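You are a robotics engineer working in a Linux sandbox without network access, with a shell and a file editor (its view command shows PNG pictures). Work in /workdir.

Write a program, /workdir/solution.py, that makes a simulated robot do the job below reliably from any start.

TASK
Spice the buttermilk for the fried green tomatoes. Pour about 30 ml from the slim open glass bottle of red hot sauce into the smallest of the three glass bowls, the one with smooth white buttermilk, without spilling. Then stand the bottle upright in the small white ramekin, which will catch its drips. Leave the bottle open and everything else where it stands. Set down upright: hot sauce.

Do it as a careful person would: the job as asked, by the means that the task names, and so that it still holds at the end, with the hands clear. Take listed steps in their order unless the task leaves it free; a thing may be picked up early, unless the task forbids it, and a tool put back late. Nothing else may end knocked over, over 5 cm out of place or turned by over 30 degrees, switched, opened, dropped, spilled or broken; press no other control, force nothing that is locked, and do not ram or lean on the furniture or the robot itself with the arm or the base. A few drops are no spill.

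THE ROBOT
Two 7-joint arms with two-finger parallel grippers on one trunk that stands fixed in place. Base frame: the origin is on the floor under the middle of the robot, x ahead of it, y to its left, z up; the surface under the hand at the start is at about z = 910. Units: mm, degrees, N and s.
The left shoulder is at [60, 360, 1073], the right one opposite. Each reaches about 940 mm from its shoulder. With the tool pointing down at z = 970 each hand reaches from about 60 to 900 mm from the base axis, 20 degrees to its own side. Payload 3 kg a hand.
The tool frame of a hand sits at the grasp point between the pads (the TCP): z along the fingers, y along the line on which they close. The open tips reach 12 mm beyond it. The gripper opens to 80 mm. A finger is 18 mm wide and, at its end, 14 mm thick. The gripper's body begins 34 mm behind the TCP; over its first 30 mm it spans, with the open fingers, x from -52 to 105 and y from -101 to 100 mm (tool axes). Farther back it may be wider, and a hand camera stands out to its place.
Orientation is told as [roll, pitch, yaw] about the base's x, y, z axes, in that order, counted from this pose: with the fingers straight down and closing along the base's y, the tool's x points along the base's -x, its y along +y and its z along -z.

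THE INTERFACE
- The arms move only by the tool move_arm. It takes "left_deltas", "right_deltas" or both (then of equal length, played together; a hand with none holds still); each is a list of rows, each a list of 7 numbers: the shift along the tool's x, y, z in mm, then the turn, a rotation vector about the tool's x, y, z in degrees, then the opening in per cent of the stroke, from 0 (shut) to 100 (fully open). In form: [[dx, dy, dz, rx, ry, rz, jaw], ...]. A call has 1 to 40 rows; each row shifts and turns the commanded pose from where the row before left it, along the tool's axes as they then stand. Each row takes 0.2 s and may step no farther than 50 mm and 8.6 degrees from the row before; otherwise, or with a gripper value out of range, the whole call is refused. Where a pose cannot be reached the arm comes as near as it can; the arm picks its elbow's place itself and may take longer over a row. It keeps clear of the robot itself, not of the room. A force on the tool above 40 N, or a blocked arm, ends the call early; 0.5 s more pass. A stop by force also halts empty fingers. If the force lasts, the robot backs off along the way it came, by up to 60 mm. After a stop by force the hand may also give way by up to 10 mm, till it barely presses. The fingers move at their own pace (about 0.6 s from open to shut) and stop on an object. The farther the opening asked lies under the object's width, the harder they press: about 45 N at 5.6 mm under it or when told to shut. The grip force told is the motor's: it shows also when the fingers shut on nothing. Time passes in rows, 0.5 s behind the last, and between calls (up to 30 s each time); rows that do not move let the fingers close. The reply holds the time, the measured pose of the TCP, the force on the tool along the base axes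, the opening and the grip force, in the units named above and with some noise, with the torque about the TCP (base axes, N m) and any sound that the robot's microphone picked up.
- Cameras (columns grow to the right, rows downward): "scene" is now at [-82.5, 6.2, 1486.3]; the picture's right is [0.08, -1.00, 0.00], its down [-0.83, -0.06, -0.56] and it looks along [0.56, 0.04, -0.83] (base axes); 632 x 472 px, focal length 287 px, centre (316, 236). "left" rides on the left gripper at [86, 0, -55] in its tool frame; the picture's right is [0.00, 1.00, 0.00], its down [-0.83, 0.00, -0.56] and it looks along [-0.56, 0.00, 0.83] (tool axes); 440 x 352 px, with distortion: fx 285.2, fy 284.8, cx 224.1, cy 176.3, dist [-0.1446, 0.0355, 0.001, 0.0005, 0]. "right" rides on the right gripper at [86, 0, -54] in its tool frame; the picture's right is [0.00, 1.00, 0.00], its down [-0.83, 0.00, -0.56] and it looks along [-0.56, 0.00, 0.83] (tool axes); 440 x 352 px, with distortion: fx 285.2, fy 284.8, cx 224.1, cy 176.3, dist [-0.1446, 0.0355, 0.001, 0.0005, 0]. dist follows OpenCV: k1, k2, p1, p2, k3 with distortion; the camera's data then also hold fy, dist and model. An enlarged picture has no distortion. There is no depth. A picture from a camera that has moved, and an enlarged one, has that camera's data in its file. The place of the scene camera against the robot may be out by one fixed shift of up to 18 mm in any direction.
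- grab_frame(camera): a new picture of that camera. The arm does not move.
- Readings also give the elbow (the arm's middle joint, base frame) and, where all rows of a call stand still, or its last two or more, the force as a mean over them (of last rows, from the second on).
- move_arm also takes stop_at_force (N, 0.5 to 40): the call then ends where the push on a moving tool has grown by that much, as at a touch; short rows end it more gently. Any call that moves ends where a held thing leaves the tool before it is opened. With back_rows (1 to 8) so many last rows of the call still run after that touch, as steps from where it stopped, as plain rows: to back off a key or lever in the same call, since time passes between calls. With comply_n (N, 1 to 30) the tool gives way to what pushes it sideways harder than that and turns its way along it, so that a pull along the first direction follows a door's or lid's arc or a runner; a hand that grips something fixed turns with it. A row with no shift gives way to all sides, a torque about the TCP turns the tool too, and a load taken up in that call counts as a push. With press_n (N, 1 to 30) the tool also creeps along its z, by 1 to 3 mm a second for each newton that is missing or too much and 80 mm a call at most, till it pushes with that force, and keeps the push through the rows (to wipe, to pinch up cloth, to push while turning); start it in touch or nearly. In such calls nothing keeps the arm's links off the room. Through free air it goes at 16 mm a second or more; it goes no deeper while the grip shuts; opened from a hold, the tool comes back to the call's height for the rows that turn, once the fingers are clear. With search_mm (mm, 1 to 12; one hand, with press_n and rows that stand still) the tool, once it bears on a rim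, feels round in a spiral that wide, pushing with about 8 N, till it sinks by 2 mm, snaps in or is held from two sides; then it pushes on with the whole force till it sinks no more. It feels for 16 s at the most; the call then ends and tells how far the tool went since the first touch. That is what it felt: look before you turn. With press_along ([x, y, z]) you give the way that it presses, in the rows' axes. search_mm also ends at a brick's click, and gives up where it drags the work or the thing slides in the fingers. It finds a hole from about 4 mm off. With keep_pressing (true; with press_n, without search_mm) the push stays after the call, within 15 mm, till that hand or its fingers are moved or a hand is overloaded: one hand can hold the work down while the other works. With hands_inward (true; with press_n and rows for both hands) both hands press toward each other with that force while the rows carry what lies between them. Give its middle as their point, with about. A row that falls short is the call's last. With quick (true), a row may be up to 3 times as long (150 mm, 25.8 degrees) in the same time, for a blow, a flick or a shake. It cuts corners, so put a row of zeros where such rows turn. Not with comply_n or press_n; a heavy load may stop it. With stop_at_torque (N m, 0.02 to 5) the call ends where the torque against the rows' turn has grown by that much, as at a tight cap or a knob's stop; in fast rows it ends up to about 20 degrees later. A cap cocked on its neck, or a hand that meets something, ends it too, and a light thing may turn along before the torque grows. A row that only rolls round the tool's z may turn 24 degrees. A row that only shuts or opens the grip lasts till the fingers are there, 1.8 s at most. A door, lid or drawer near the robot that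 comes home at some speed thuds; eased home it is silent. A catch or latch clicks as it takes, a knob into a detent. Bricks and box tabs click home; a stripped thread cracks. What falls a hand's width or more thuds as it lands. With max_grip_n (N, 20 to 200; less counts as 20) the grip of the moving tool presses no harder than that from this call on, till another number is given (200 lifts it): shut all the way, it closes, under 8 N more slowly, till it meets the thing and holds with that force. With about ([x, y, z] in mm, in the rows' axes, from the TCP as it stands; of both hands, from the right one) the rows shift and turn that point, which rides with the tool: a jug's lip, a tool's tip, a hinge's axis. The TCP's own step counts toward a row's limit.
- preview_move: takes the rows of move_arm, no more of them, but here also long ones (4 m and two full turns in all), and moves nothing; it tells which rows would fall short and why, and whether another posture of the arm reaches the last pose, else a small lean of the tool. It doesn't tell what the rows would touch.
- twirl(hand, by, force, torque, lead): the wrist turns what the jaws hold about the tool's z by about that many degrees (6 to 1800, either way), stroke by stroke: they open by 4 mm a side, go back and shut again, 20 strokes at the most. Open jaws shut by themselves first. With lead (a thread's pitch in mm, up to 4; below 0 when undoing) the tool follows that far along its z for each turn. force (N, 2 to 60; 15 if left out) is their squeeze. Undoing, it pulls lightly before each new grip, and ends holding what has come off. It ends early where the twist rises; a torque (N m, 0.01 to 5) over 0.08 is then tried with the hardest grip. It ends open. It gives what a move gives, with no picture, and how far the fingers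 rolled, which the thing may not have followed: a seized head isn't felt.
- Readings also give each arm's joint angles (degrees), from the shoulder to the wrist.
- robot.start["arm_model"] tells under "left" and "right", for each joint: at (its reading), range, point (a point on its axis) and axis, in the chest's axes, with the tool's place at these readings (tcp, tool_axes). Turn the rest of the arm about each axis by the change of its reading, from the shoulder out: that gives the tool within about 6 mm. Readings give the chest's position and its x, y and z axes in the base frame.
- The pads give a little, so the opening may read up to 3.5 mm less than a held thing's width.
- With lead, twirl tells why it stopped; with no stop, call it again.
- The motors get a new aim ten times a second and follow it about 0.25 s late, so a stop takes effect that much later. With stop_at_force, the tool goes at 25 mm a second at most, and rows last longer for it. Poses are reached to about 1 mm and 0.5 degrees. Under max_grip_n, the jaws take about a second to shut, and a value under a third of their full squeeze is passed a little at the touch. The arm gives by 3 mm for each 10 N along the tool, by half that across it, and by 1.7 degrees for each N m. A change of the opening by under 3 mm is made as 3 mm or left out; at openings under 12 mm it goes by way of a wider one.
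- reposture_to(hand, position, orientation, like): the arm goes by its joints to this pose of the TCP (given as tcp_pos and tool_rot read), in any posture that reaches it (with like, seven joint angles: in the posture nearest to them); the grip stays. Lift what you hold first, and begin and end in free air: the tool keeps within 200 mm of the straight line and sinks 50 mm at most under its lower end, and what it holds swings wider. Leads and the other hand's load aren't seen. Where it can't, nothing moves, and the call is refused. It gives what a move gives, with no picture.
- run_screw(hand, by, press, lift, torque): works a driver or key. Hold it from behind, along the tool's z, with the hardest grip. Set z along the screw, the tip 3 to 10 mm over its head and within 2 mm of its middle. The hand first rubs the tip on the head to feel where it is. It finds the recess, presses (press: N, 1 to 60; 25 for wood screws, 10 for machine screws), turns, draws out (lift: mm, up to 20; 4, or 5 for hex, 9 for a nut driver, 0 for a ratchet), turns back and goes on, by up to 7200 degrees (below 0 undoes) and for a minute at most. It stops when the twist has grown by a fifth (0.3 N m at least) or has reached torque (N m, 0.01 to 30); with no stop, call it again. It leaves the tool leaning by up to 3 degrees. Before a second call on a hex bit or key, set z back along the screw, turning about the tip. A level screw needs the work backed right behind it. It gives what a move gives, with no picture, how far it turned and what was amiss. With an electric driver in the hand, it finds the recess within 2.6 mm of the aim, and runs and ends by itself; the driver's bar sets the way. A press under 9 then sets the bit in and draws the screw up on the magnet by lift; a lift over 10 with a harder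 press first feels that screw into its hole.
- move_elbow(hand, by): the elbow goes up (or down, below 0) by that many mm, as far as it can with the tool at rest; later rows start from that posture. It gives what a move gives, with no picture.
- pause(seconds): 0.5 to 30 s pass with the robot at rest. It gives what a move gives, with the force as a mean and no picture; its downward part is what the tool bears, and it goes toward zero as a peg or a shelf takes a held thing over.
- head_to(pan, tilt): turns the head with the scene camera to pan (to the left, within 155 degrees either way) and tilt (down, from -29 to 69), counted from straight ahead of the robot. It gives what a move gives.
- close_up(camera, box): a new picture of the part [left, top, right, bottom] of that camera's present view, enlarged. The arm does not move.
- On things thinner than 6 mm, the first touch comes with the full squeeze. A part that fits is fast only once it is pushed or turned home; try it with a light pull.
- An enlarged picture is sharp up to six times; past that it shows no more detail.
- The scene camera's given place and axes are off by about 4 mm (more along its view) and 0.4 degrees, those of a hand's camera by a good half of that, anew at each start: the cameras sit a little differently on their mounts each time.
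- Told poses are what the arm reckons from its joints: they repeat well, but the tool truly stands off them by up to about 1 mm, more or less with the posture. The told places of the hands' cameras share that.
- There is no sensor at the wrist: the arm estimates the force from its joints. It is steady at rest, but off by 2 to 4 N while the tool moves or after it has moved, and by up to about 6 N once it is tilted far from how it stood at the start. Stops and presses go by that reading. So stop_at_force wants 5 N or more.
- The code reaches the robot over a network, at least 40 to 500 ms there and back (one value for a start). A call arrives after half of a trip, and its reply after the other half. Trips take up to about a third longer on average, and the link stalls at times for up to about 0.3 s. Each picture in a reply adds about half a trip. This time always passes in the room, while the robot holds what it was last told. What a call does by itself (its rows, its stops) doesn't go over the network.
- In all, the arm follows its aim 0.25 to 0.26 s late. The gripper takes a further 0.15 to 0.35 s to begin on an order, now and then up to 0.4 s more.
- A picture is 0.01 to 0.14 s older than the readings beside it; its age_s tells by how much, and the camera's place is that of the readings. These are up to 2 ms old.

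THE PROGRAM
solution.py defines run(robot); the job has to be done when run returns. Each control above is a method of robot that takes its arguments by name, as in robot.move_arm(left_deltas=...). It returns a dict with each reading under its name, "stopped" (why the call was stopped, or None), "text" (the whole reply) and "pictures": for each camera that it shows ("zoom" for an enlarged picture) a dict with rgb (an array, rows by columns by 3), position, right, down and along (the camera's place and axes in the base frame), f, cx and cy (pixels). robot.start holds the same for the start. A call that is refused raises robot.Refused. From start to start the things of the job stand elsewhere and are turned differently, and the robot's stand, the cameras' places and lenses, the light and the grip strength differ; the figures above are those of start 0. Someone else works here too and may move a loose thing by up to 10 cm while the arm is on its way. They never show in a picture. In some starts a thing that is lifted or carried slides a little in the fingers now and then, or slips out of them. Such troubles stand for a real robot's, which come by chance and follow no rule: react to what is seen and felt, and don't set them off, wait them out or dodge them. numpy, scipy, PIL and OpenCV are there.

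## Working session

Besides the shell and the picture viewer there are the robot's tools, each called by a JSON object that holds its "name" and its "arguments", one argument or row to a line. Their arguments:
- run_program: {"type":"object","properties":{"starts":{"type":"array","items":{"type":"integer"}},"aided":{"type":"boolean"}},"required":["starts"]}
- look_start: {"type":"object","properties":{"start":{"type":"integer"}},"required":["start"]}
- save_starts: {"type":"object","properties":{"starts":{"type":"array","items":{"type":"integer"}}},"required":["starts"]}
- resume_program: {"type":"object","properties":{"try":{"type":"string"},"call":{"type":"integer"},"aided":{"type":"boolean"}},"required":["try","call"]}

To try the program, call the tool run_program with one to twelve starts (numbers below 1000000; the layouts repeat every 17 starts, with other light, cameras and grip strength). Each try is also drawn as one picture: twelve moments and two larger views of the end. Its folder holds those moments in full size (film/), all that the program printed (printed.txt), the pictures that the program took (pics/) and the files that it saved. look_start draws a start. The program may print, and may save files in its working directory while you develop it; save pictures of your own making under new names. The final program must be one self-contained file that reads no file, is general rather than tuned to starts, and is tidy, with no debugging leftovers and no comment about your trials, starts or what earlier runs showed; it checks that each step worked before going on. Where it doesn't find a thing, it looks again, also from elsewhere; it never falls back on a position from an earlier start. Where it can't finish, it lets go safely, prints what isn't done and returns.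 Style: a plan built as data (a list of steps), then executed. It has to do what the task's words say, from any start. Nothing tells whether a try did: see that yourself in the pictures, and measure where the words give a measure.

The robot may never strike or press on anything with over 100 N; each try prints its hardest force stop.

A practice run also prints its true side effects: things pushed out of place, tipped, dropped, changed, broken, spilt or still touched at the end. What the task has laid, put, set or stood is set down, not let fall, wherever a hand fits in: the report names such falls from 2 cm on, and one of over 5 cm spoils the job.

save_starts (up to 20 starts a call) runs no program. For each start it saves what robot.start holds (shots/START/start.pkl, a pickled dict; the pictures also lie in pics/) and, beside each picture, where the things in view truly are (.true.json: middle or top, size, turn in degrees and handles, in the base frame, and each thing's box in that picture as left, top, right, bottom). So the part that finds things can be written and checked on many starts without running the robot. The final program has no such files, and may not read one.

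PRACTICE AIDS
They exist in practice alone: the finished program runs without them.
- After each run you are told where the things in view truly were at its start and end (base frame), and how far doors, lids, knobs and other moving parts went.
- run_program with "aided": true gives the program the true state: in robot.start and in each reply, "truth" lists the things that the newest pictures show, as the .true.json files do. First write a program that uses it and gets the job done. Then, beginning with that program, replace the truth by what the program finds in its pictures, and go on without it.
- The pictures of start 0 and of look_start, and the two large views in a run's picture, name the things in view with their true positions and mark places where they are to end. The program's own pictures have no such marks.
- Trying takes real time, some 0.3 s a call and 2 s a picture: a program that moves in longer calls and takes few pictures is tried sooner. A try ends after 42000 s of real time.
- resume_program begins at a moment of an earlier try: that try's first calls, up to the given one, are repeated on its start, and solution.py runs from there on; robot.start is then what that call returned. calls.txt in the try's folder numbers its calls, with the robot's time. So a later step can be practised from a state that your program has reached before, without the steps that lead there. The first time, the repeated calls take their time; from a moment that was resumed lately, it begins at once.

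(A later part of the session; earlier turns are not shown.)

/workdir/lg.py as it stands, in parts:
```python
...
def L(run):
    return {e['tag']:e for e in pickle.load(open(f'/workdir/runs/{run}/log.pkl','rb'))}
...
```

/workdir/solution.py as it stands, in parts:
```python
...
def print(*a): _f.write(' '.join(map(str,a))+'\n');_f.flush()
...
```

```bash
cd /workdir && ls && cat base.py && cat util.py && cat vol.py && cat lg.py && cat mont.py && ls runs
```

```text
base.py
kin.py
lg.py
mont.py
ov.py
ov0.png
ov1.png
ov2.png
pics
runs
shots
solution.py
start0
t.png
util.py
vol.py
import numpy as np, pickle
from scipy.spatial.transform import Rotation as Ro
R0=np.diag([-1.,1,-1])
def rot(rpy): return Ro.from_euler('xyz',rpy,degrees=True).as_matrix()@R0
def rpy(R):
    import warnings
    with warnings.catch_warnings():
        warnings.simplefilter('ignore')
        return [float(a) for a in Ro.from_matrix(R@R0.T).as_euler('xyz',degrees=True)]
def side(yaw,down):
    y,d=np.radians([yaw,down])
    z=np.array([np.cos(y)*np.cos(d),np.sin(y)*np.cos(d),-np.sin(d)])
    x=np.array([np.cos(y)*np.sin(d),np.sin(y)*np.sin(d),np.cos(d)])
    return np.c_[x,np.cross(z,x),z]
def proj(p,X):
    d=np.array(X,float)-p['position']; z=d@p['along']
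    return p['cx']+p['f']*(d@p['right'])/z, p['cy']+p['f']*(d@p['down'])/z
class Arm:
    def __init__(s,robot,h):
        s.robot,s.h,s.r,s.jaw=robot,h,robot.start,100
    def pose(s): return np.array(s.r[s.h+'_tcp_pos'],float),rot(s.r[s.h+'_tool_rot'])
    def rows(s,poses,step=30,turn=6):
        P,R=s.pose();rows=[]
        for P1,R1 in poses:
            P1=np.array(P1,float)
            w=Ro.from_matrix(R.T@R1).as_rotvec(degrees=True)
            n=int(max(1,np.ceil(np.linalg.norm(P1-P)/step),np.ceil(np.linalg.norm(w)/turn)))
            d=(P1-P)/n
            for i in range(n):
                rows.append([*map(float,R.T@d),*map(float,w/n),s.jaw])
                R=R@Ro.from_rotvec(w/n,degrees=True).as_matrix()
            P=P1
        return rows
    def go(s,poses,step=30,turn=6,**kw):
        rows=s.rows(poses,step,turn)
        for i in range(0,len(rows),40):
            s.r=s.robot.move_arm(**{s.h+'_deltas':rows[i:i+40]},**kw)
            if s.r['stopped']: print('STOP',s.r['stopped']);break
        s.show()
        return s.r
    def show(s):
        r=s.r;h=s.h
        print(r['t'],h,r[h+'_tcp_pos'],r[h+'_tool_rot'],'q',r[h+'_joint angles'],'F',r[h+'_force'],r[h+'_torque'],'w',r[h+'_gripper_width'],r[h+'_grasp_force'],list(r['pictures']))
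    def rep(s,P,R,like=None):
        kw={} if like is None else {'like':like}
        s.r=s.robot.reposture_to(hand=s.h,position=[float(a) for a in P],orientation=rpy(R),**kw)
        s.show()
def zoom(robot,cam,X,half):
    p=robot.grab_frame(camera=cam)['pictures'][cam]
    u,v=proj(p,X);H,W=p['rgb'].shape[:2];hv=half*H/W
    u=np.clip(u,half,W-half);v=np.clip(v,hv,H-hv)
    return robot.close_up(camera=cam,box=[int(u-half),int(v-hv),int(u+half),int(v+hv)])['pictures']['zoom']
import json,cv2,numpy as np
def load(f):
    f=f[:-4] if f.endswith('.png') else f
    p=json.load(open(f+'.json'))
    for k in('position','right','down','along','dist'):
        if k in p:p[k]=np.array(p[k],float)
    p['rgb']=cv2.imread(f+'.png')[:,:,::-1].copy()
    return p
def project(p,X):
    d=np.asarray(X,float)-p['position'];z=d@p['along']
    x=d@p['right']/z;y=d@p['down']/z
    if p.get('dist') is not None:
        k1,k2,p1,p2,k3=p['dist'];r=x*x+y*y;g=1+r*(k1+r*(k2+r*k3))
        x,y=x*g+2*p1*x*y+p2*(r+2*x*x),y*g+p1*(r+2*y*y)+2*p2*x*y
    return np.stack([p['cx']+p['f']*x,p['cy']+p.get('fy',p['f'])*y],-1)
def sample(p,X):
    uv=project(p,X).astype(np.float32)
    return cv2.remap(p['rgb'],uv[...,0],uv[...,1],cv2.INTER_LINEAR)
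import numpy as np
H=np.array([3,95,100,146,158,171.]);Rr=np.array([18.7,18.7,18.1,7.7,6.4,6.3])
h=np.arange(3.25,171,.5);r=np.interp(h,H,Rr)
def vol(level): return np.interp(level,h+.25,np.cumsum(np.pi*r*r*.5))/1000
def keep(t,head=0):
    t=np.radians(t)
    s=(-Rr[-1]*np.sin(t)+(171-h)*np.cos(t)+head)/np.sin(t)
    c=np.clip(s/r,-1,1)
    return float((r*r*(np.pi/2+np.arcsin(c)+c*np.sqrt(1-c*c))).sum()*.5/1000)
if __name__=='__main__':
    print([(l,round(vol(l))) for l in (70,88,98,110,120,171)])
    for t in range(60,93,1): print(t,round(keep(t),1),round(keep(t,2),1))
import pickle,sys,cv2,glob
from mont import mont
def L(run):
    return {e['tag']:e for e in pickle.load(open(f'/workdir/runs/{run}/log.pkl','rb'))}
def tagged(e,s=''):
    im=e['pic']['rgb'][:,:,::-1].copy();cv2.putText(im,s+e['tag'],(4,14),0,.5,(0,255,0),1);return im
if __name__=='__main__':
    ims=[]
    for run in sys.argv[2].split(','):
        d=L(run)
        ims+=[tagged(d[t],run[4:]+' ') for t in sys.argv[3].split(',') if t in d]
    mont(ims,int(sys.argv[1]))
import cv2,sys,numpy as np,glob
def mont(files,cols,out='/workdir/t.png',scale=1.0):
    a=[cv2.imread(f) if isinstance(f,str) else f for f in files]
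    H=max(x.shape[0] for x in a);W=max(x.shape[1] for x in a)
    b=[]
    for f,x in zip(files,a):
        y=np.zeros((H,W,3),np.uint8);y[:x.shape[0],:x.shape[1]]=x
        if isinstance(f,str): cv2.putText(y,f.split('/')[-1][:-4],(4,14),0,.5,(0,255,0),1)
        b.append(y)
    while len(b)%cols:b.append(b[0]*0)
    im=np.vstack([np.hstack(b[i:i+cols]) for i in range(0,len(b),cols)])
    if scale!=1: im=cv2.resize(im,None,fx=scale,fy=scale,interpolation=cv2.INTER_AREA)
    cv2.imwrite(out,im)
if __name__=='__main__':
    mont(sys.argv[3:],int(sys.argv[1]),scale=float(sys.argv[2]))
002_start0
003_start0
004_start0
005_start0
006_start2
006_start4
007_start1
007_start3
007_start5
007_start6
007_start7
007_start8
008_start10
008_start11
008_start12
008_start13
008_start14
008_start15
008_start16
008_start20
008_start37
008_start9
```

```bash
cd /workdir && cat solution.py && cat kin.py
```

```text
import numpy as np, pickle
_f=open('log.txt','w')
def print(*a): _f.write(' '.join(map(str,a))+'\n');_f.flush()
from scipy.spatial.transform import Rotation as Ro
R0=np.diag([-1.,1,-1])
def rot(rpy): return Ro.from_euler('xyz',rpy,degrees=True).as_matrix()@R0
def rpy(R):
    import warnings
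    with warnings.catch_warnings():
        warnings.simplefilter('ignore')
        return [float(a) for a in Ro.from_matrix(R@R0.T).as_euler('xyz',degrees=True)]
def side(yaw,down):
    y,d=np.radians([yaw,down])
    z=np.array([np.cos(y)*np.cos(d),np.sin(y)*np.cos(d),-np.sin(d)])
    x=np.array([np.cos(y)*np.sin(d),np.sin(y)*np.sin(d),np.cos(d)])
    return np.c_[x,np.cross(z,x),z]
def proj(p,X):
    d=np.array(X,float)-p['position']; z=d@p['along']
    return p['cx']+p['f']*(d@p['right'])/z, p['cy']+p['f']*(d@p['down'])/z
class Arm:
    def __init__(s,robot,h):
        s.robot,s.h,s.r,s.jaw=robot,h,robot.start,100
    def pose(s): return np.array(s.r[s.h+'_tcp_pos'],float),rot(s.r[s.h+'_tool_rot'])
    def rows(s,poses,step=30,turn=6):
        P,R=s.pose();rows=[]
        for P1,R1 in poses:
            P1=np.array(P1,float)
            w=Ro.from_matrix(R.T@R1).as_rotvec(degrees=True)
            n=int(max(1,np.ceil(np.linalg.norm(P1-P)/step),np.ceil(np.linalg.norm(w)/turn)))
            d=(P1-P)/n
            for i in range(n):
                rows.append([*map(float,R.T@d),*map(float,w/n),s.jaw])
                R=R@Ro.from_rotvec(w/n,degrees=True).as_matrix()
            P=P1
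        return rows
    def go(s,poses,step=30,turn=6,**kw):
        rows=s.rows(poses,step,turn)
        for i in range(0,len(rows),40):
            s.r=s.robot.move_arm(**{s.h+'_deltas':rows[i:i+40]},**kw)
            if s.r['stopped']: print('STOP',s.r['stopped']);break
        s.show()
        return s.r
    def show(s):
        r=s.r;h=s.h
        print(r['t'],h,r[h+'_tcp_pos'],r[h+'_tool_rot'],'q',r[h+'_joint angles'],'F',r[h+'_force'],r[h+'_torque'],'w',r[h+'_gripper_width'],r[h+'_grasp_force'],list(r['pictures']))
    def rep(s,P,R,like=None):
        kw={} if like is None else {'like':like}
        s.r=s.robot.reposture_to(hand=s.h,position=[float(a) for a in P],orientation=rpy(R),**kw)
        s.show()
def zoom(robot,cam,X,half):
    p=robot.grab_frame(camera=cam)['pictures'][cam]
    u,v=proj(p,X);H,W=p['rgb'].shape[:2];hv=half*H/W
    u=np.clip(u,half,W-half);v=np.clip(v,hv,H-hv)
    return robot.close_up(camera=cam,box=[int(u-half),int(v-hv),int(u+half),int(v+hv)])['pictures']['zoom']
H_=np.array([3,96,100,147,161,171.]);Rr=np.array([18.6,18.6,18.2,7.7,6.3,6.3])
def run(robot):
    log=[]
    try: run2(robot,log)
    finally: pickle.dump(log,open('log.pkl','wb'))
def run2(robot,log):
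    T={}
    def note(tag,r):
        for t in r.get('truth',[]): T[t['name']]=t
        p=list(r['pictures'].values())[0]
        log.append(dict(tag=tag,pic=p,truth=r.get('truth'),left=A.pose(),right=B.pose()))
        bt=[(t['name'][:6],t['centre'],t['tilt']) for t in r.get('truth',[]) if t['name'] in('hot sauce bottle','buttermilk bowl','sauce bowl')]
        print(tag,bt)
        return p
    def full(tag,cam): return note(tag,robot.grab_frame(camera=cam))
    def zm(tag,cam,p,X,half):
        u,v=proj(p,X);H,W=p['rgb'].shape[:2];hv=half*H/W
        u=np.clip(u,half,W-half);v=np.clip(v,hv,H-hv)
        return note(tag,robot.close_up(camera=cam,box=[int(u-half),int(v-hv),int(u+half),int(v+hv)]))
    def c(n): return np.array(T[n]['centre'])
    for t in robot.start['truth']: T[t['name']]=t
    A=Arm(robot,'left');B=Arm(robot,'right')
    robot.head_to(pan=0,tilt=50)
    p=full('scene','scene')
    zm('sceneL','scene',p,[390,120,950],110);zm('sceneR','scene',p,[390,-140,950],110)
    b=c('hot sauce bottle');bw=c('buttermilk bowl')
    def observe(X,az,el,dist,rep=False):
        Rb=side(az,el-34);cam=X-side(az,el)[:,2]*dist
        if rep: B.rep(cam-Rb@[86,0,-54],Rb,like=[10,10,0,110,-90,110,-35])
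        else: B.go([(cam-Rb@[86,0,-54],Rb)])
    hold=np.array([bw[0]-90,bw[1],1095])
    Rb=side(-55,90+3);cam=np.array([bw[0]+90,bw[1]-250,1355])
    B.go([(cam-Rb@[86,0,-54],Rb)],step=30,turn=8)
    p=full('obs0','right')
    obs=p
    zm('obs0_bowl','right',p,c('buttermilk bowl'),80)
    psi,al,gh=20,10,72
    R=side(psi,al);G=np.array([b[0],b[1],910+gh]);u=side(psi,0)[:,2]
    A.rep(G-u*110+[0,0,170],R,like=[75,-15,0,150,-75,85,-35])
    A.jaw=76
    A.go([(G-u*100+[0,0,10],R)])
    p=full('pre1','left');b=c('hot sauce bottle');G=np.array([b[0],b[1],910+gh])
    A.go([(G-u*45,R)],step=15)
    p=full('pre2','left');b=c('hot sauce bottle');G=np.array([b[0],b[1],910+gh])
    A.go([(G-u*45,R),(G,R)],step=15)
    A.jaw=0
    A.r=robot.move_arm(left_deltas=[[0,0,0,0,0,0,0]]*3);A.show()
    A.go([(G+[0,0,100],R)],step=6)
    zm('lift','right',obs,b+[0,0,100],65)
    if A.r['left_gripper_width']<37 or c('hot sauce bottle')[2]<1085:
        print('SLIP',A.r['text'])
        A.go([(G+[0,0,-5],R)],step=4,stop_at_force=6)
        A.jaw=76;A.r=robot.move_arm(left_deltas=[[0,0,0,0,0,0,76]]*3);A.show()
        A.go([(G-u*45,R)],step=15);full('re','left');b=c('hot sauce bottle');G=np.array([b[0],b[1],910+gh])
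        A.go([(G-u*45,R),(G,R)],step=15)
        A.jaw=0;A.r=robot.move_arm(left_deltas=[[0,0,0,0,0,0,0]]*3);A.show()
        A.go([(G+[0,0,100],R)],step=6)
        zm('lift2','right',obs,b+[0,0,100],65)
    def lip_pose(t,lip,yaw=0):
        Rt=side(yaw,al+t);S=side(yaw,t)
        return lip-S[:,0]*(171-gh)-S[:,2]*10,Rt
    def at(t):
        tr=np.radians(t)
        z=988+18+max(171*np.cos(tr)*min(1,np.clip((80-t)/20,0,1)+.55)+12*np.sin(tr),14)
        return lip_pose(t,np.array([bw[0]-5-80*max(0,1-t/50),bw[1],z]))
    A.go([at(0)],step=20)
    po=full('obs1','right');bw=c('buttermilk bowl')
    def look(tag):
        robot.pause(seconds=1)
        zm(tag+'_obs','right',po,A.pose()[0]+A.pose()[1][:,0]*4,68)
    look('u0')
    for k,t in enumerate((85.5,)):
        A.go([at(a) for a in (10,20,30,40,50,60)],step=25,turn=6)
        A.go([at(a) for a in (70,75)],step=25,turn=3)
        A.go([at(t)],turn=1)
        robot.pause(seconds=2)
        zm(f'p{k}_obs','right',po,[bw[0]-30,bw[1],1000],90)
        robot.pause(seconds=3)
        A.go([at(a) for a in (75,70,60)],step=25,turn=4)
        A.go([at(a) for a in (50,40,30,20,10,0)],step=25,turn=6)
        look(f'u{k+1}')
    zm('bowl','right',po,bw,80)
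    rm=c('sauce bowl')
    po=full('obs2','right');rm=c('sauce bowl')
    R=side(-11,al);u=side(-11,0)[:,2]
    P=np.array([rm[0],rm[1],910+gh])
    A.go([(P+[0,0,110],R)],step=20)
    A.go([(P+[0,0,70],R)],step=15)
    full('obs3','right');rm=c('sauce bowl')
    zm('ram1','right',po,rm+[0,0,70],80)
    P=np.array([rm[0],rm[1],910+gh])
    A.go([(P+[0,0,70],R),(P+[0,0,25],R)],step=15)
    print(A.go([(P+[0,0,-8],R)],step=2,stop_at_force=6)['text'][:100])
    A.jaw=90
    A.r=robot.move_arm(left_deltas=[[0,0,0,0,0,0,90]]*3);A.show()
    P,R=A.pose()
    A.go([(P-u*70,R)],step=15)
    zm('end','right',po,rm+[0,0,70],80)
    A.go([(P-u*80+[0,0,120],R)],step=15)
    pickle.dump(log,open('log.pkl','wb'))
import numpy as np,pickle
from scipy.spatial.transform import Rotation as Ro
from scipy.optimize import least_squares
R0=np.diag([-1.,1,-1])
def rot(rpy): return Ro.from_euler('xyz',rpy,degrees=True).as_matrix()@R0
M=pickle.load(open('shots/0/start.pkl','rb'))['arm_model']
CH=np.array([0,0,1073.])
def fk(h,q,m=M):
    m=m[h];R=np.eye(3);t=np.zeros(3);pts=[]
    for i in range(7):
        p=np.array(m['point'][i]);a=np.array(m['axis'][i]);a=a/np.linalg.norm(a)
        pts.append(R@p+t+CH)
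        Ri=Ro.from_rotvec(a*np.radians(q[i]-m['at'][i])).as_matrix()
        t=t+R@(p-Ri@p);R=R@Ri
    return R@np.array(m['tcp'])+t+CH,R@np.array(m['tool_axes']).T,pts
def ik(h,P,R,q0,w=0.02):
    rg=np.array(M[h]['range'])
    def f(q):
        p,r,_=fk(h,q)
        return np.r_[p-P,300*Ro.from_matrix(r@R.T).as_rotvec(),w*(q-q0)]
    s=least_squares(f,np.clip(q0,rg[:,0]+1,rg[:,1]-1),bounds=(rg[:,0],rg[:,1]))
    return s.x,np.linalg.norm(s.fun[:6])
def side(yaw,down):
    y,d=np.radians([yaw,down])
    z=np.array([np.cos(y)*np.cos(d),np.sin(y)*np.cos(d),-np.sin(d)])
    x=np.array([np.cos(y)*np.sin(d),np.sin(y)*np.sin(d),np.cos(d)])
    return np.c_[x,np.cross(z,x),z]
if __name__=='__main__':
    np.set_printoptions(precision=0,suppress=True)
    rng=np.random.default_rng(0)
    for h in('right','left'):
      for name,P,R in [('grasp',[332,125,1000],side(0,10)),('grasp',[282,75,1000],side(0,10)),('grasp',[282,175,1000],side(0,10)),('grasp',[382,175,1000],side(0,10)),('pour',[350,21,1030],side(0,100)),('ram',[343,-153,1010],side(30,10)),('ram',[343,-153,1010],side(0,10)),('ram',[285,-200,1010],side(0,10)),('ram',[285,-200,1010],side(-30,10)),('ram',[405,-226,1010],side(-20,10))]:
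        print(h,name,P)
        rg=np.array(M[h]['range']);out=[]
        for k in range(12):
            q,e=ik(h,np.array(P,float),R,np.array([rng.uniform(-90,90),0,0,120,rng.uniform(-120,120),80,rng.uniform(-180,90)]))
            if e<1: out.append((min((q-rg[:,0]).min(),(rg[:,1]-q).min()),q,fk(h,q)[2][3],fk(h,q)[2][4]))
        out.sort(key=lambda a:-a[0])
        for o in out[:3]: print('    ',round(o[0]),*o[1:])
```

```bash
cd /workdir && python3 lg.py 3 008_start9,008_start12 scene,obs0,pre1 && cp t.png a.png && python3 lg.py 4 008_start10,008_start16 pre2,lift,obs1,u0_obs,p0_obs,u1_obs,obs2,obs3 && cp t.png b.png
```

```text
(no output)
```

View /workdir/a.png

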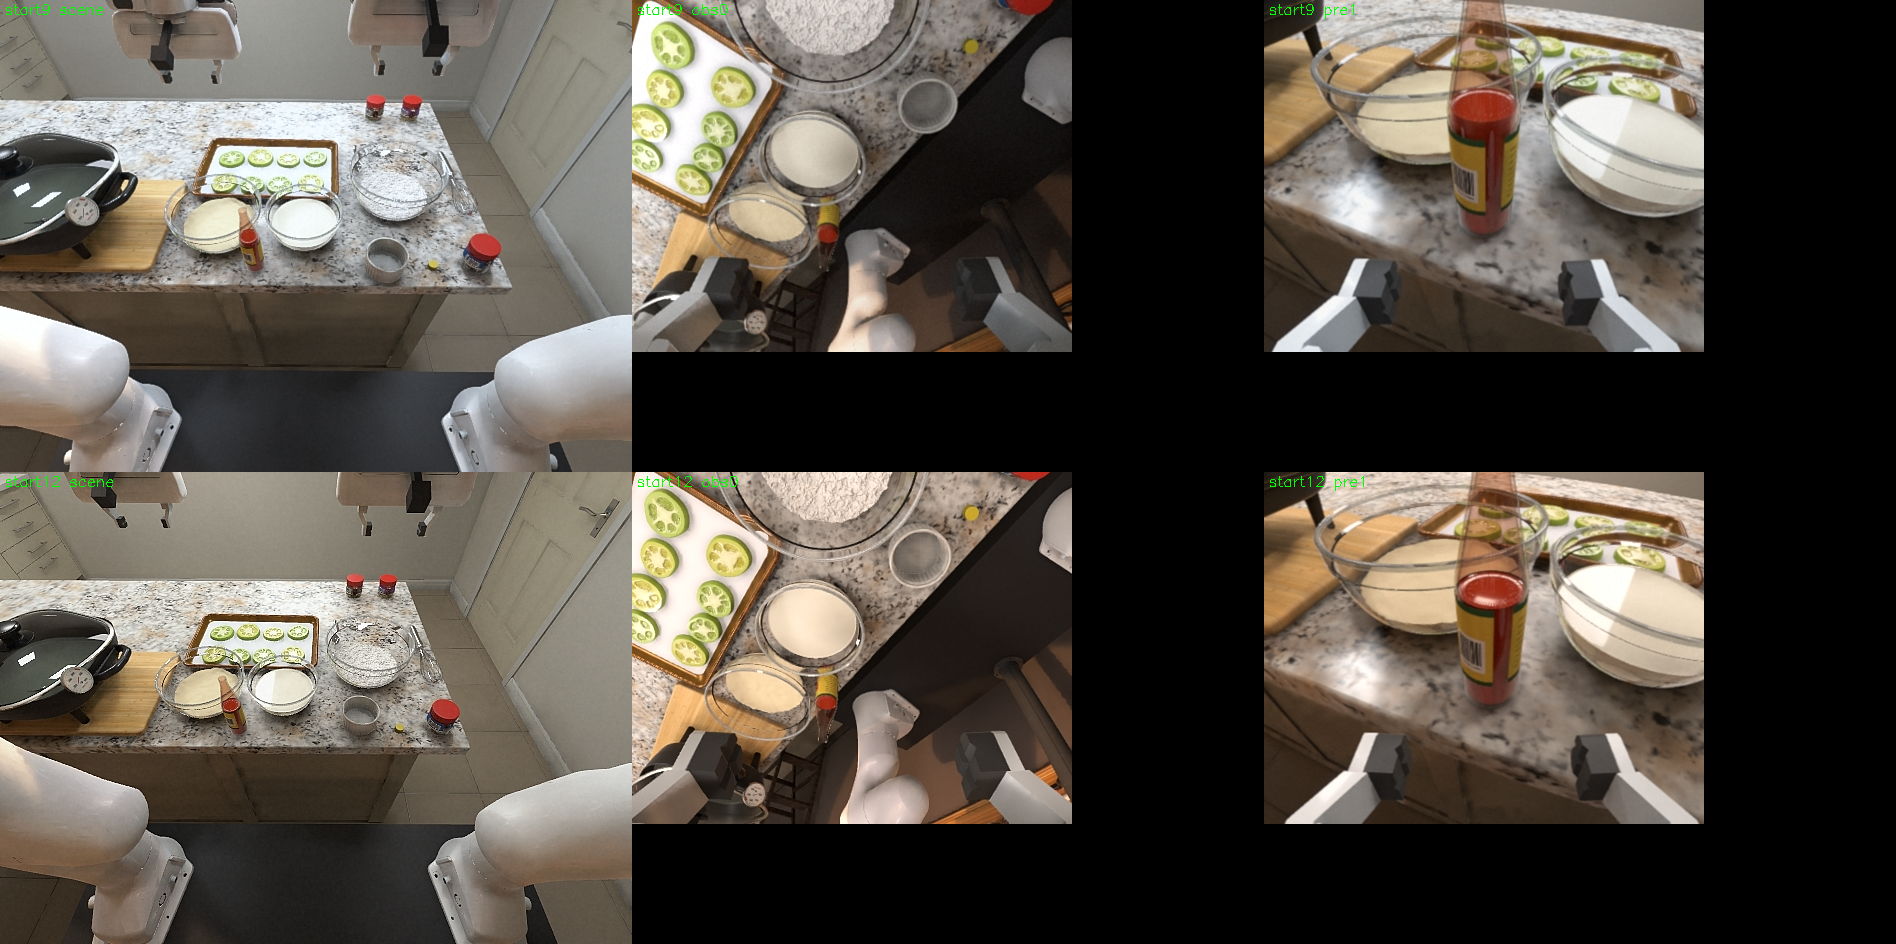

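View /workdir/b.png

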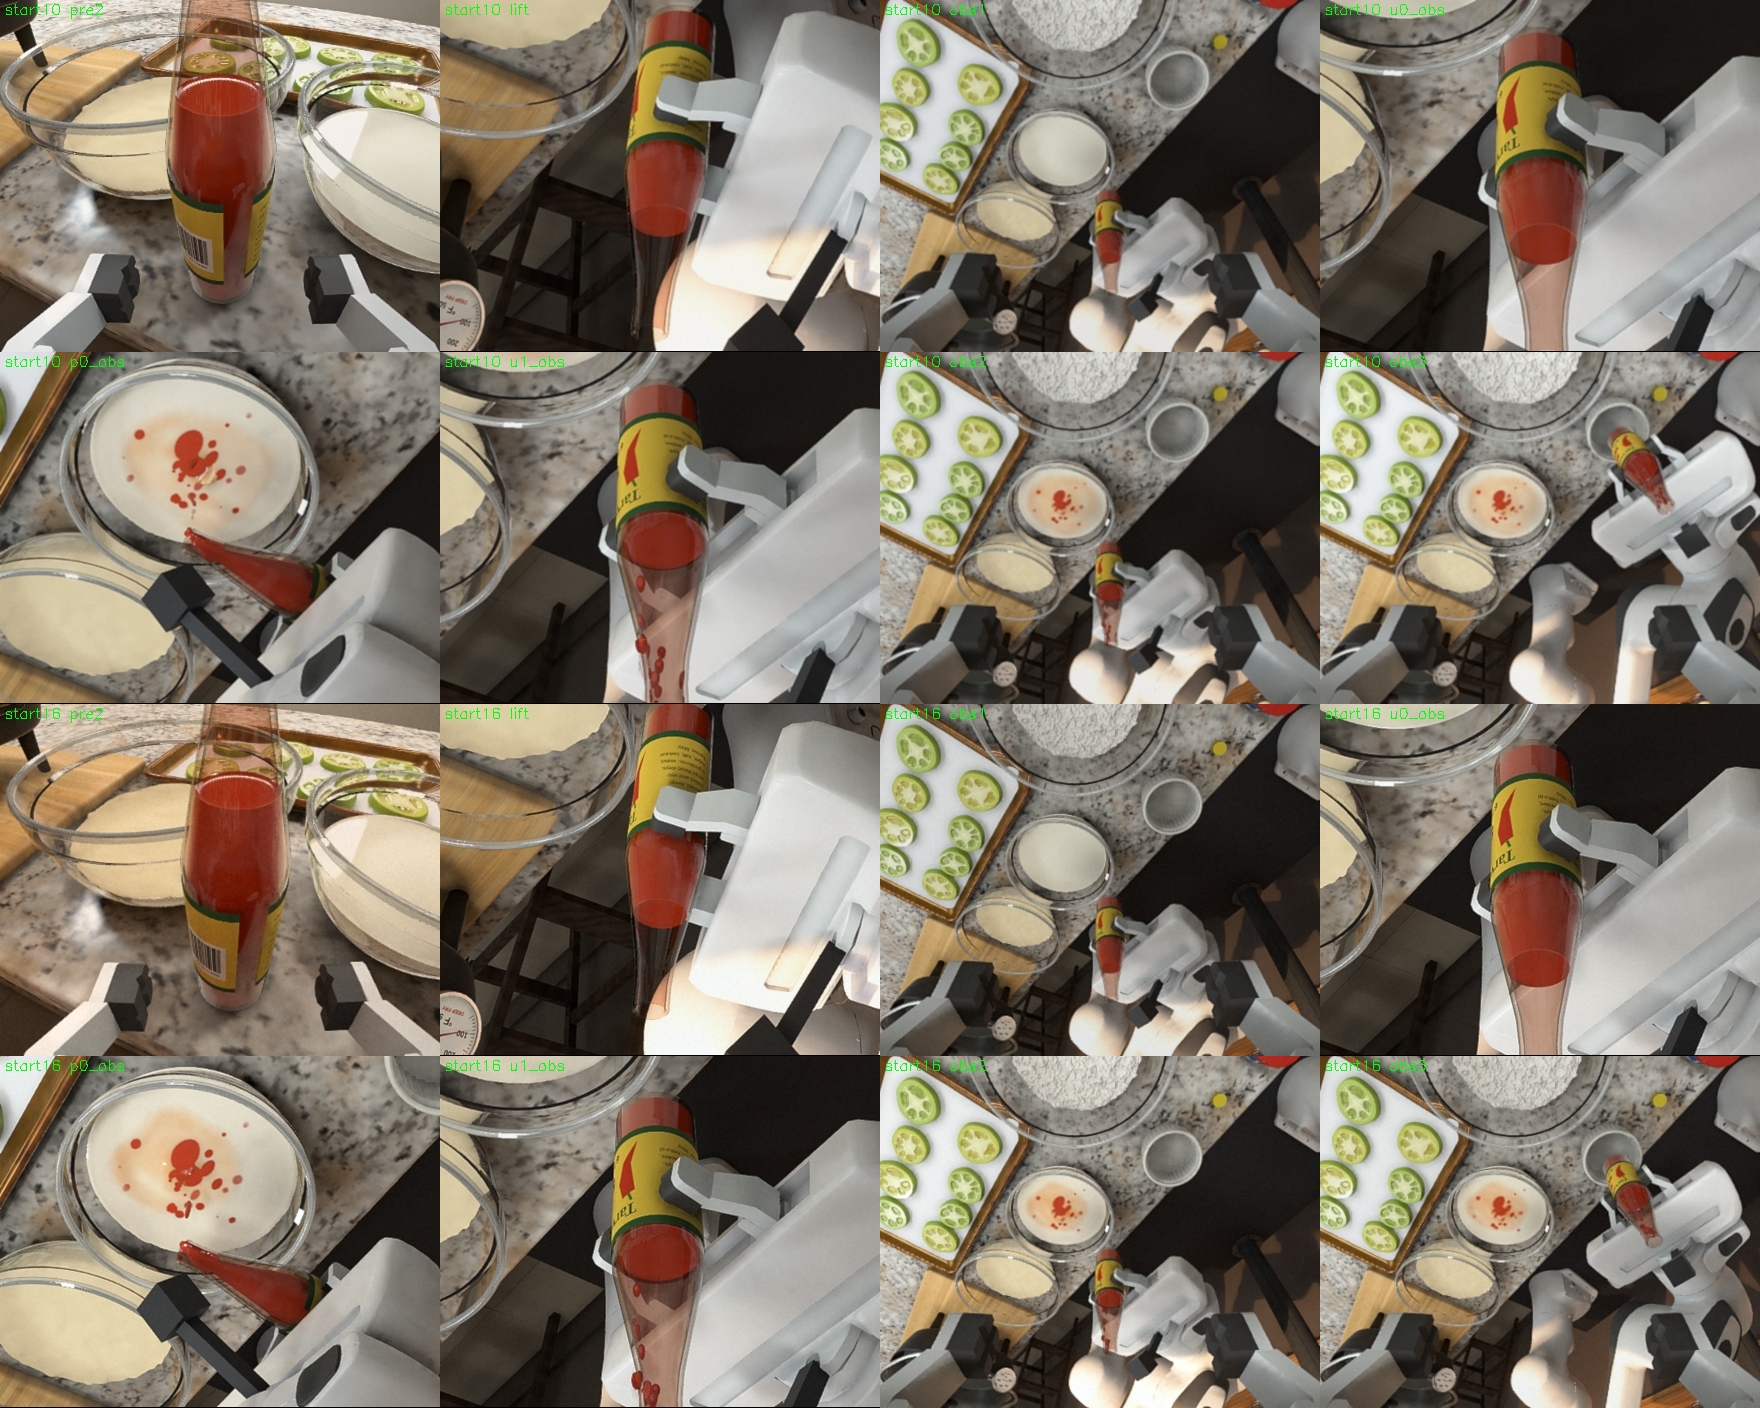

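```bash
cd /workdir && python3 lg.py 5 007_start1,007_start5,007_start7 pre3,u0_own,u1_own,u2_own,u2_obs && cp t.png a.png; python3 - <<'E'
from lg import L
d=L('008_start9')
e=d['pre1']
print({k:v for k,v in e['pic'].items() if k!='rgb'})
for t in e['truth']: print(t)
print({k:v for k,v in d['lift']['pic'].items() if k!='rgb'})
print(d['p0_obs']['truth'])
E
```

```text
{'position': array([ 202.2,   78.4, 1084.3]), 'right': array([ 0.3419, -0.9398,  0.0015]), 'down': array([-0.6522, -0.2384, -0.7196]), 'along': array([ 0.6766,  0.245 , -0.6944]), 'f': 285.2, 'cx': 224.1, 'cy': 176.3, 'fy': 284.8, 'dist': array([-0.1446,  0.0355,  0.001 ,  0.0005,  0.    ]), 'model': 'radial', 'age_s': 0.039}
{'name': 'hot sauce bottle', 'centre': [332.0, 125.0, 995.0], 'size': [41.0, 41.0, 171.0], 'yaw': 128.0, 'tilt': 0, 'foot_top_z': [910.0, 1081.0]}
{'name': 'buttermilk bowl', 'centre': [428.0, 21.0, 949.0], 'size': [172.0, 169.0, 78.0], 'yaw': 90.0, 'tilt': 0, 'foot_top_z': [910.0, 988.0]}
{'name': 'sauce bowl', 'centre': [331.0, -155.0, 933.0], 'size': [90.0, 88.0, 46.0], 'yaw': 48.0, 'tilt': 0, 'foot_top_z': [910.0, 956.0]}
{'name': 'crumb bowl', 'centre': [429.0, 216.0, 956.0], 'size': [204.0, 201.0, 92.0], 'yaw': 90.0, 'tilt': 0, 'foot_top_z': [910.0, 1002.0]}
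{'name': 'green tomato slice', 'centre': [587.0, 93.0, 920.0], 'size': [68.0, 68.0, 11.0], 'yaw': -176.0, 'tilt': 0, 'foot_top_z': [915.0, 926.0]}
{'name': 'flour bowl', 'centre': [540.0, -200.0, 963.0], 'size': [230.0, 226.0, 105.0], 'yaw': 90.0, 'tilt': 0, 'foot_top_z': [910.0, 1015.0]}
{'name': 'green tomato slice', 'centre': [584.0, 165.0, 921.0], 'size': [62.0, 66.0, 13.0], 'yaw': 137.0, 'tilt': 0, 'foot_top_z': [915.0, 928.0]}
{'name': 'dial thermometer', 'centre': [357.0, 509.0, 1029.0], 'size': [54.0, 54.0, 201.0], 'yaw': -11.0, 'tilt': 67, 'foot_top_z': [963.0, 1095.0]}
{'name': 'hot sauce cap', 'centre': [330.0, -260.0, 917.0], 'size': [21.0, 21.0, 14.0], 'yaw': 90.0, 'tilt': 0, 'foot_top_z': [910.0, 924.0]}
{'name': 'green tomato slice', 'centre': [597.0, 7.0, 920.0], 'size': [73.0, 71.0, 10.0], 'yaw': -129.0, 'tilt': 0, 'foot_top_z': [915.0, 925.0]}
{'name': 'green tomato slice', 'centre': [594.0, 240.0, 920.0], 'size': [76.0, 78.0, 11.0], 'yaw': 90.0, 'tilt': 0, 'foot_top_z': [915.0, 926.0]}
{'name': 'salt jar cap', 'centre': [342.0, -355.0, 969.0], 'size': [60.0, 60.0, 16.0], 'yaw': 102.0, 'tilt': 0, 'foot_top_z': [961.0, 977.0]}
{'name': 'baking tray', 'centre': [659.0, 126.0, 922.0], 'size': [392.0, 265.0, 25.0], 'yaw': 88.0, 'tilt': 0, 'foot_top_z': [910.0, 935.0]}
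{'name': 'paper towel', 'centre': [659.0, 127.0, 914.0], 'corners': [[542.0, -46.0, 914.0], [766.0, -52.0, 915.0], [776.0, 300.0, 914.0], [552.0, 306.0, 914.0]], 'top_z': 915.0, 'own_corners': [[766.0, -52.0, 915.0], [776.0, 300.0, 914.0], [552.0, 306.0, 914.0], [542.0, -46.0, 914.0]], 'lies_open': 1.0}
{'name': 'salt jar', 'centre': [342.0, -355.0, 942.0], 'size': [60.0, 60.0, 64.0], 'yaw': 102.0, 'tilt': 0, 'foot_top_z': [910.0, 974.0]}
{'position': array([ 516.7, -228. , 1353.9]), 'right': array([-0.819 , -0.5738, -0.0032]), 'down': array([-0.4587,  0.6512,  0.6047]), 'along': array([-0.3449,  0.4966, -0.7965]), 'f': 883.7, 'cx': 329.7, 'cy': -151.9, 'age_s': 0.028}
[{'name': 'hot sauce bottle', 'centre': [323.0, 21.0, 1028.0], 'size': [41.0, 41.0, 171.0], 'yaw': 92.0, 'tilt': 86, 'foot_top_z': [996.0, 1061.0]}, {'name': 'buttermilk bowl', 'centre': [428.0, 21.0, 949.0], 'size': [172.0, 169.0, 78.0], 'yaw': 90.0, 'tilt': 0, 'foot_top_z': [910.0, 988.0]}, {'name': 'sauce bowl', 'centre': [331.0, -155.0, 933.0], 'size': [90.0, 88.0, 46.0], 'yaw': 48.0, 'tilt': 0, 'foot_top_z': [910.0, 956.0]}, {'name': 'crumb bowl', 'centre': [429.0, 216.0, 956.0], 'size': [204.0, 201.0, 92.0], 'yaw': 90.0, 'tilt': 0, 'foot_top_z': [910.0, 1002.0]}, {'name': 'green tomato slice', 'centre': [597.0, 7.0, 920.0], 'size': [73.0, 71.0, 10.0], 'yaw': -129.0, 'tilt': 0, 'foot_top_z': [915.0, 925.0]}, {'name': 'green tomato slice', 'centre': [587.0, 93.0, 920.0], 'size': [68.0, 68.0, 11.0], 'yaw': -176.0, 'tilt': 0, 'foot_top_z': [915.0, 926.0]}, {'name': 'hot sauce cap', 'centre': [330.0, -260.0, 917.0], 'size': [21.0, 21.0, 14.0], 'yaw': 90.0, 'tilt': 0, 'foot_top_z': [910.0, 924.0]}, {'name': 'green tomato slice', 'centre': [584.0, 165.0, 921.0], 'size': [62.0, 66.0, 13.0], 'yaw': 137.0, 'tilt':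 0, 'foot_top_z': [915.0, 928.0]}, {'name': 'flour bowl', 'centre': [540.0, -200.0, 963.0], 'size': [230.0, 226.0, 105.0], 'yaw': 90.0, 'tilt': 0, 'foot_top_z': [910.0, 1015.0]}, {'name': 'green tomato slice', 'centre': [594.0, 240.0, 920.0], 'size': [76.0, 78.0, 11.0], 'yaw': 90.0, 'tilt': 0, 'foot_top_z': [915.0, 926.0]}, {'name': 'baking tray', 'centre': [659.0, 126.0, 922.0], 'size': [392.0, 265.0, 25.0], 'yaw': 88.0, 'tilt': 0, 'foot_top_z': [910.0, 935.0]}, {'name': 'paper towel', 'centre': [659.0, 127.0, 914.0], 'corners': [[542.0, -46.0, 914.0], [766.0, -52.0, 915.0], [776.0, 300.0, 914.0], [552.0, 306.0, 914.0]], 'top_z': 915.0, 'own_corners': [[766.0, -52.0, 915.0], [776.0, 300.0, 914.0], [552.0, 306.0, 914.0], [542.0, -46.0, 914.0]], 'lies_open': 1.0}, {'name': 'salt jar cap', 'centre': [342.0, -355.0, 969.0], 'size': [60.0, 60.0, 16.0], 'yaw': 102.0, 'tilt': 0, 'foot_top_z': [961.0, 977.0]}, {'name': 'salt jar', 'centre': [342.0, -355.0, 942.0], 'size': [60.0, 60.0, 64.0], 'yaw': 102.0, 'tilt': 0, 'foot_top_z': [910.0, 974.0]}, {'name': 'green tomato slice', 'centre': [696.0, 76.0, 920.0], 'size': [64.0, 68.0, 10.0], 'yaw': 12.0, 'tilt': 0, 'foot_top_z': [915.0, 925.0]}, {'name': 'green tomato slice', 'centre': [706.0, -3.0, 920.0], 'size': [69.0, 71.0, 11.0], 'yaw': 59.0, 'tilt': 0, 'foot_top_z': [915.0, 926.0]}]
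```

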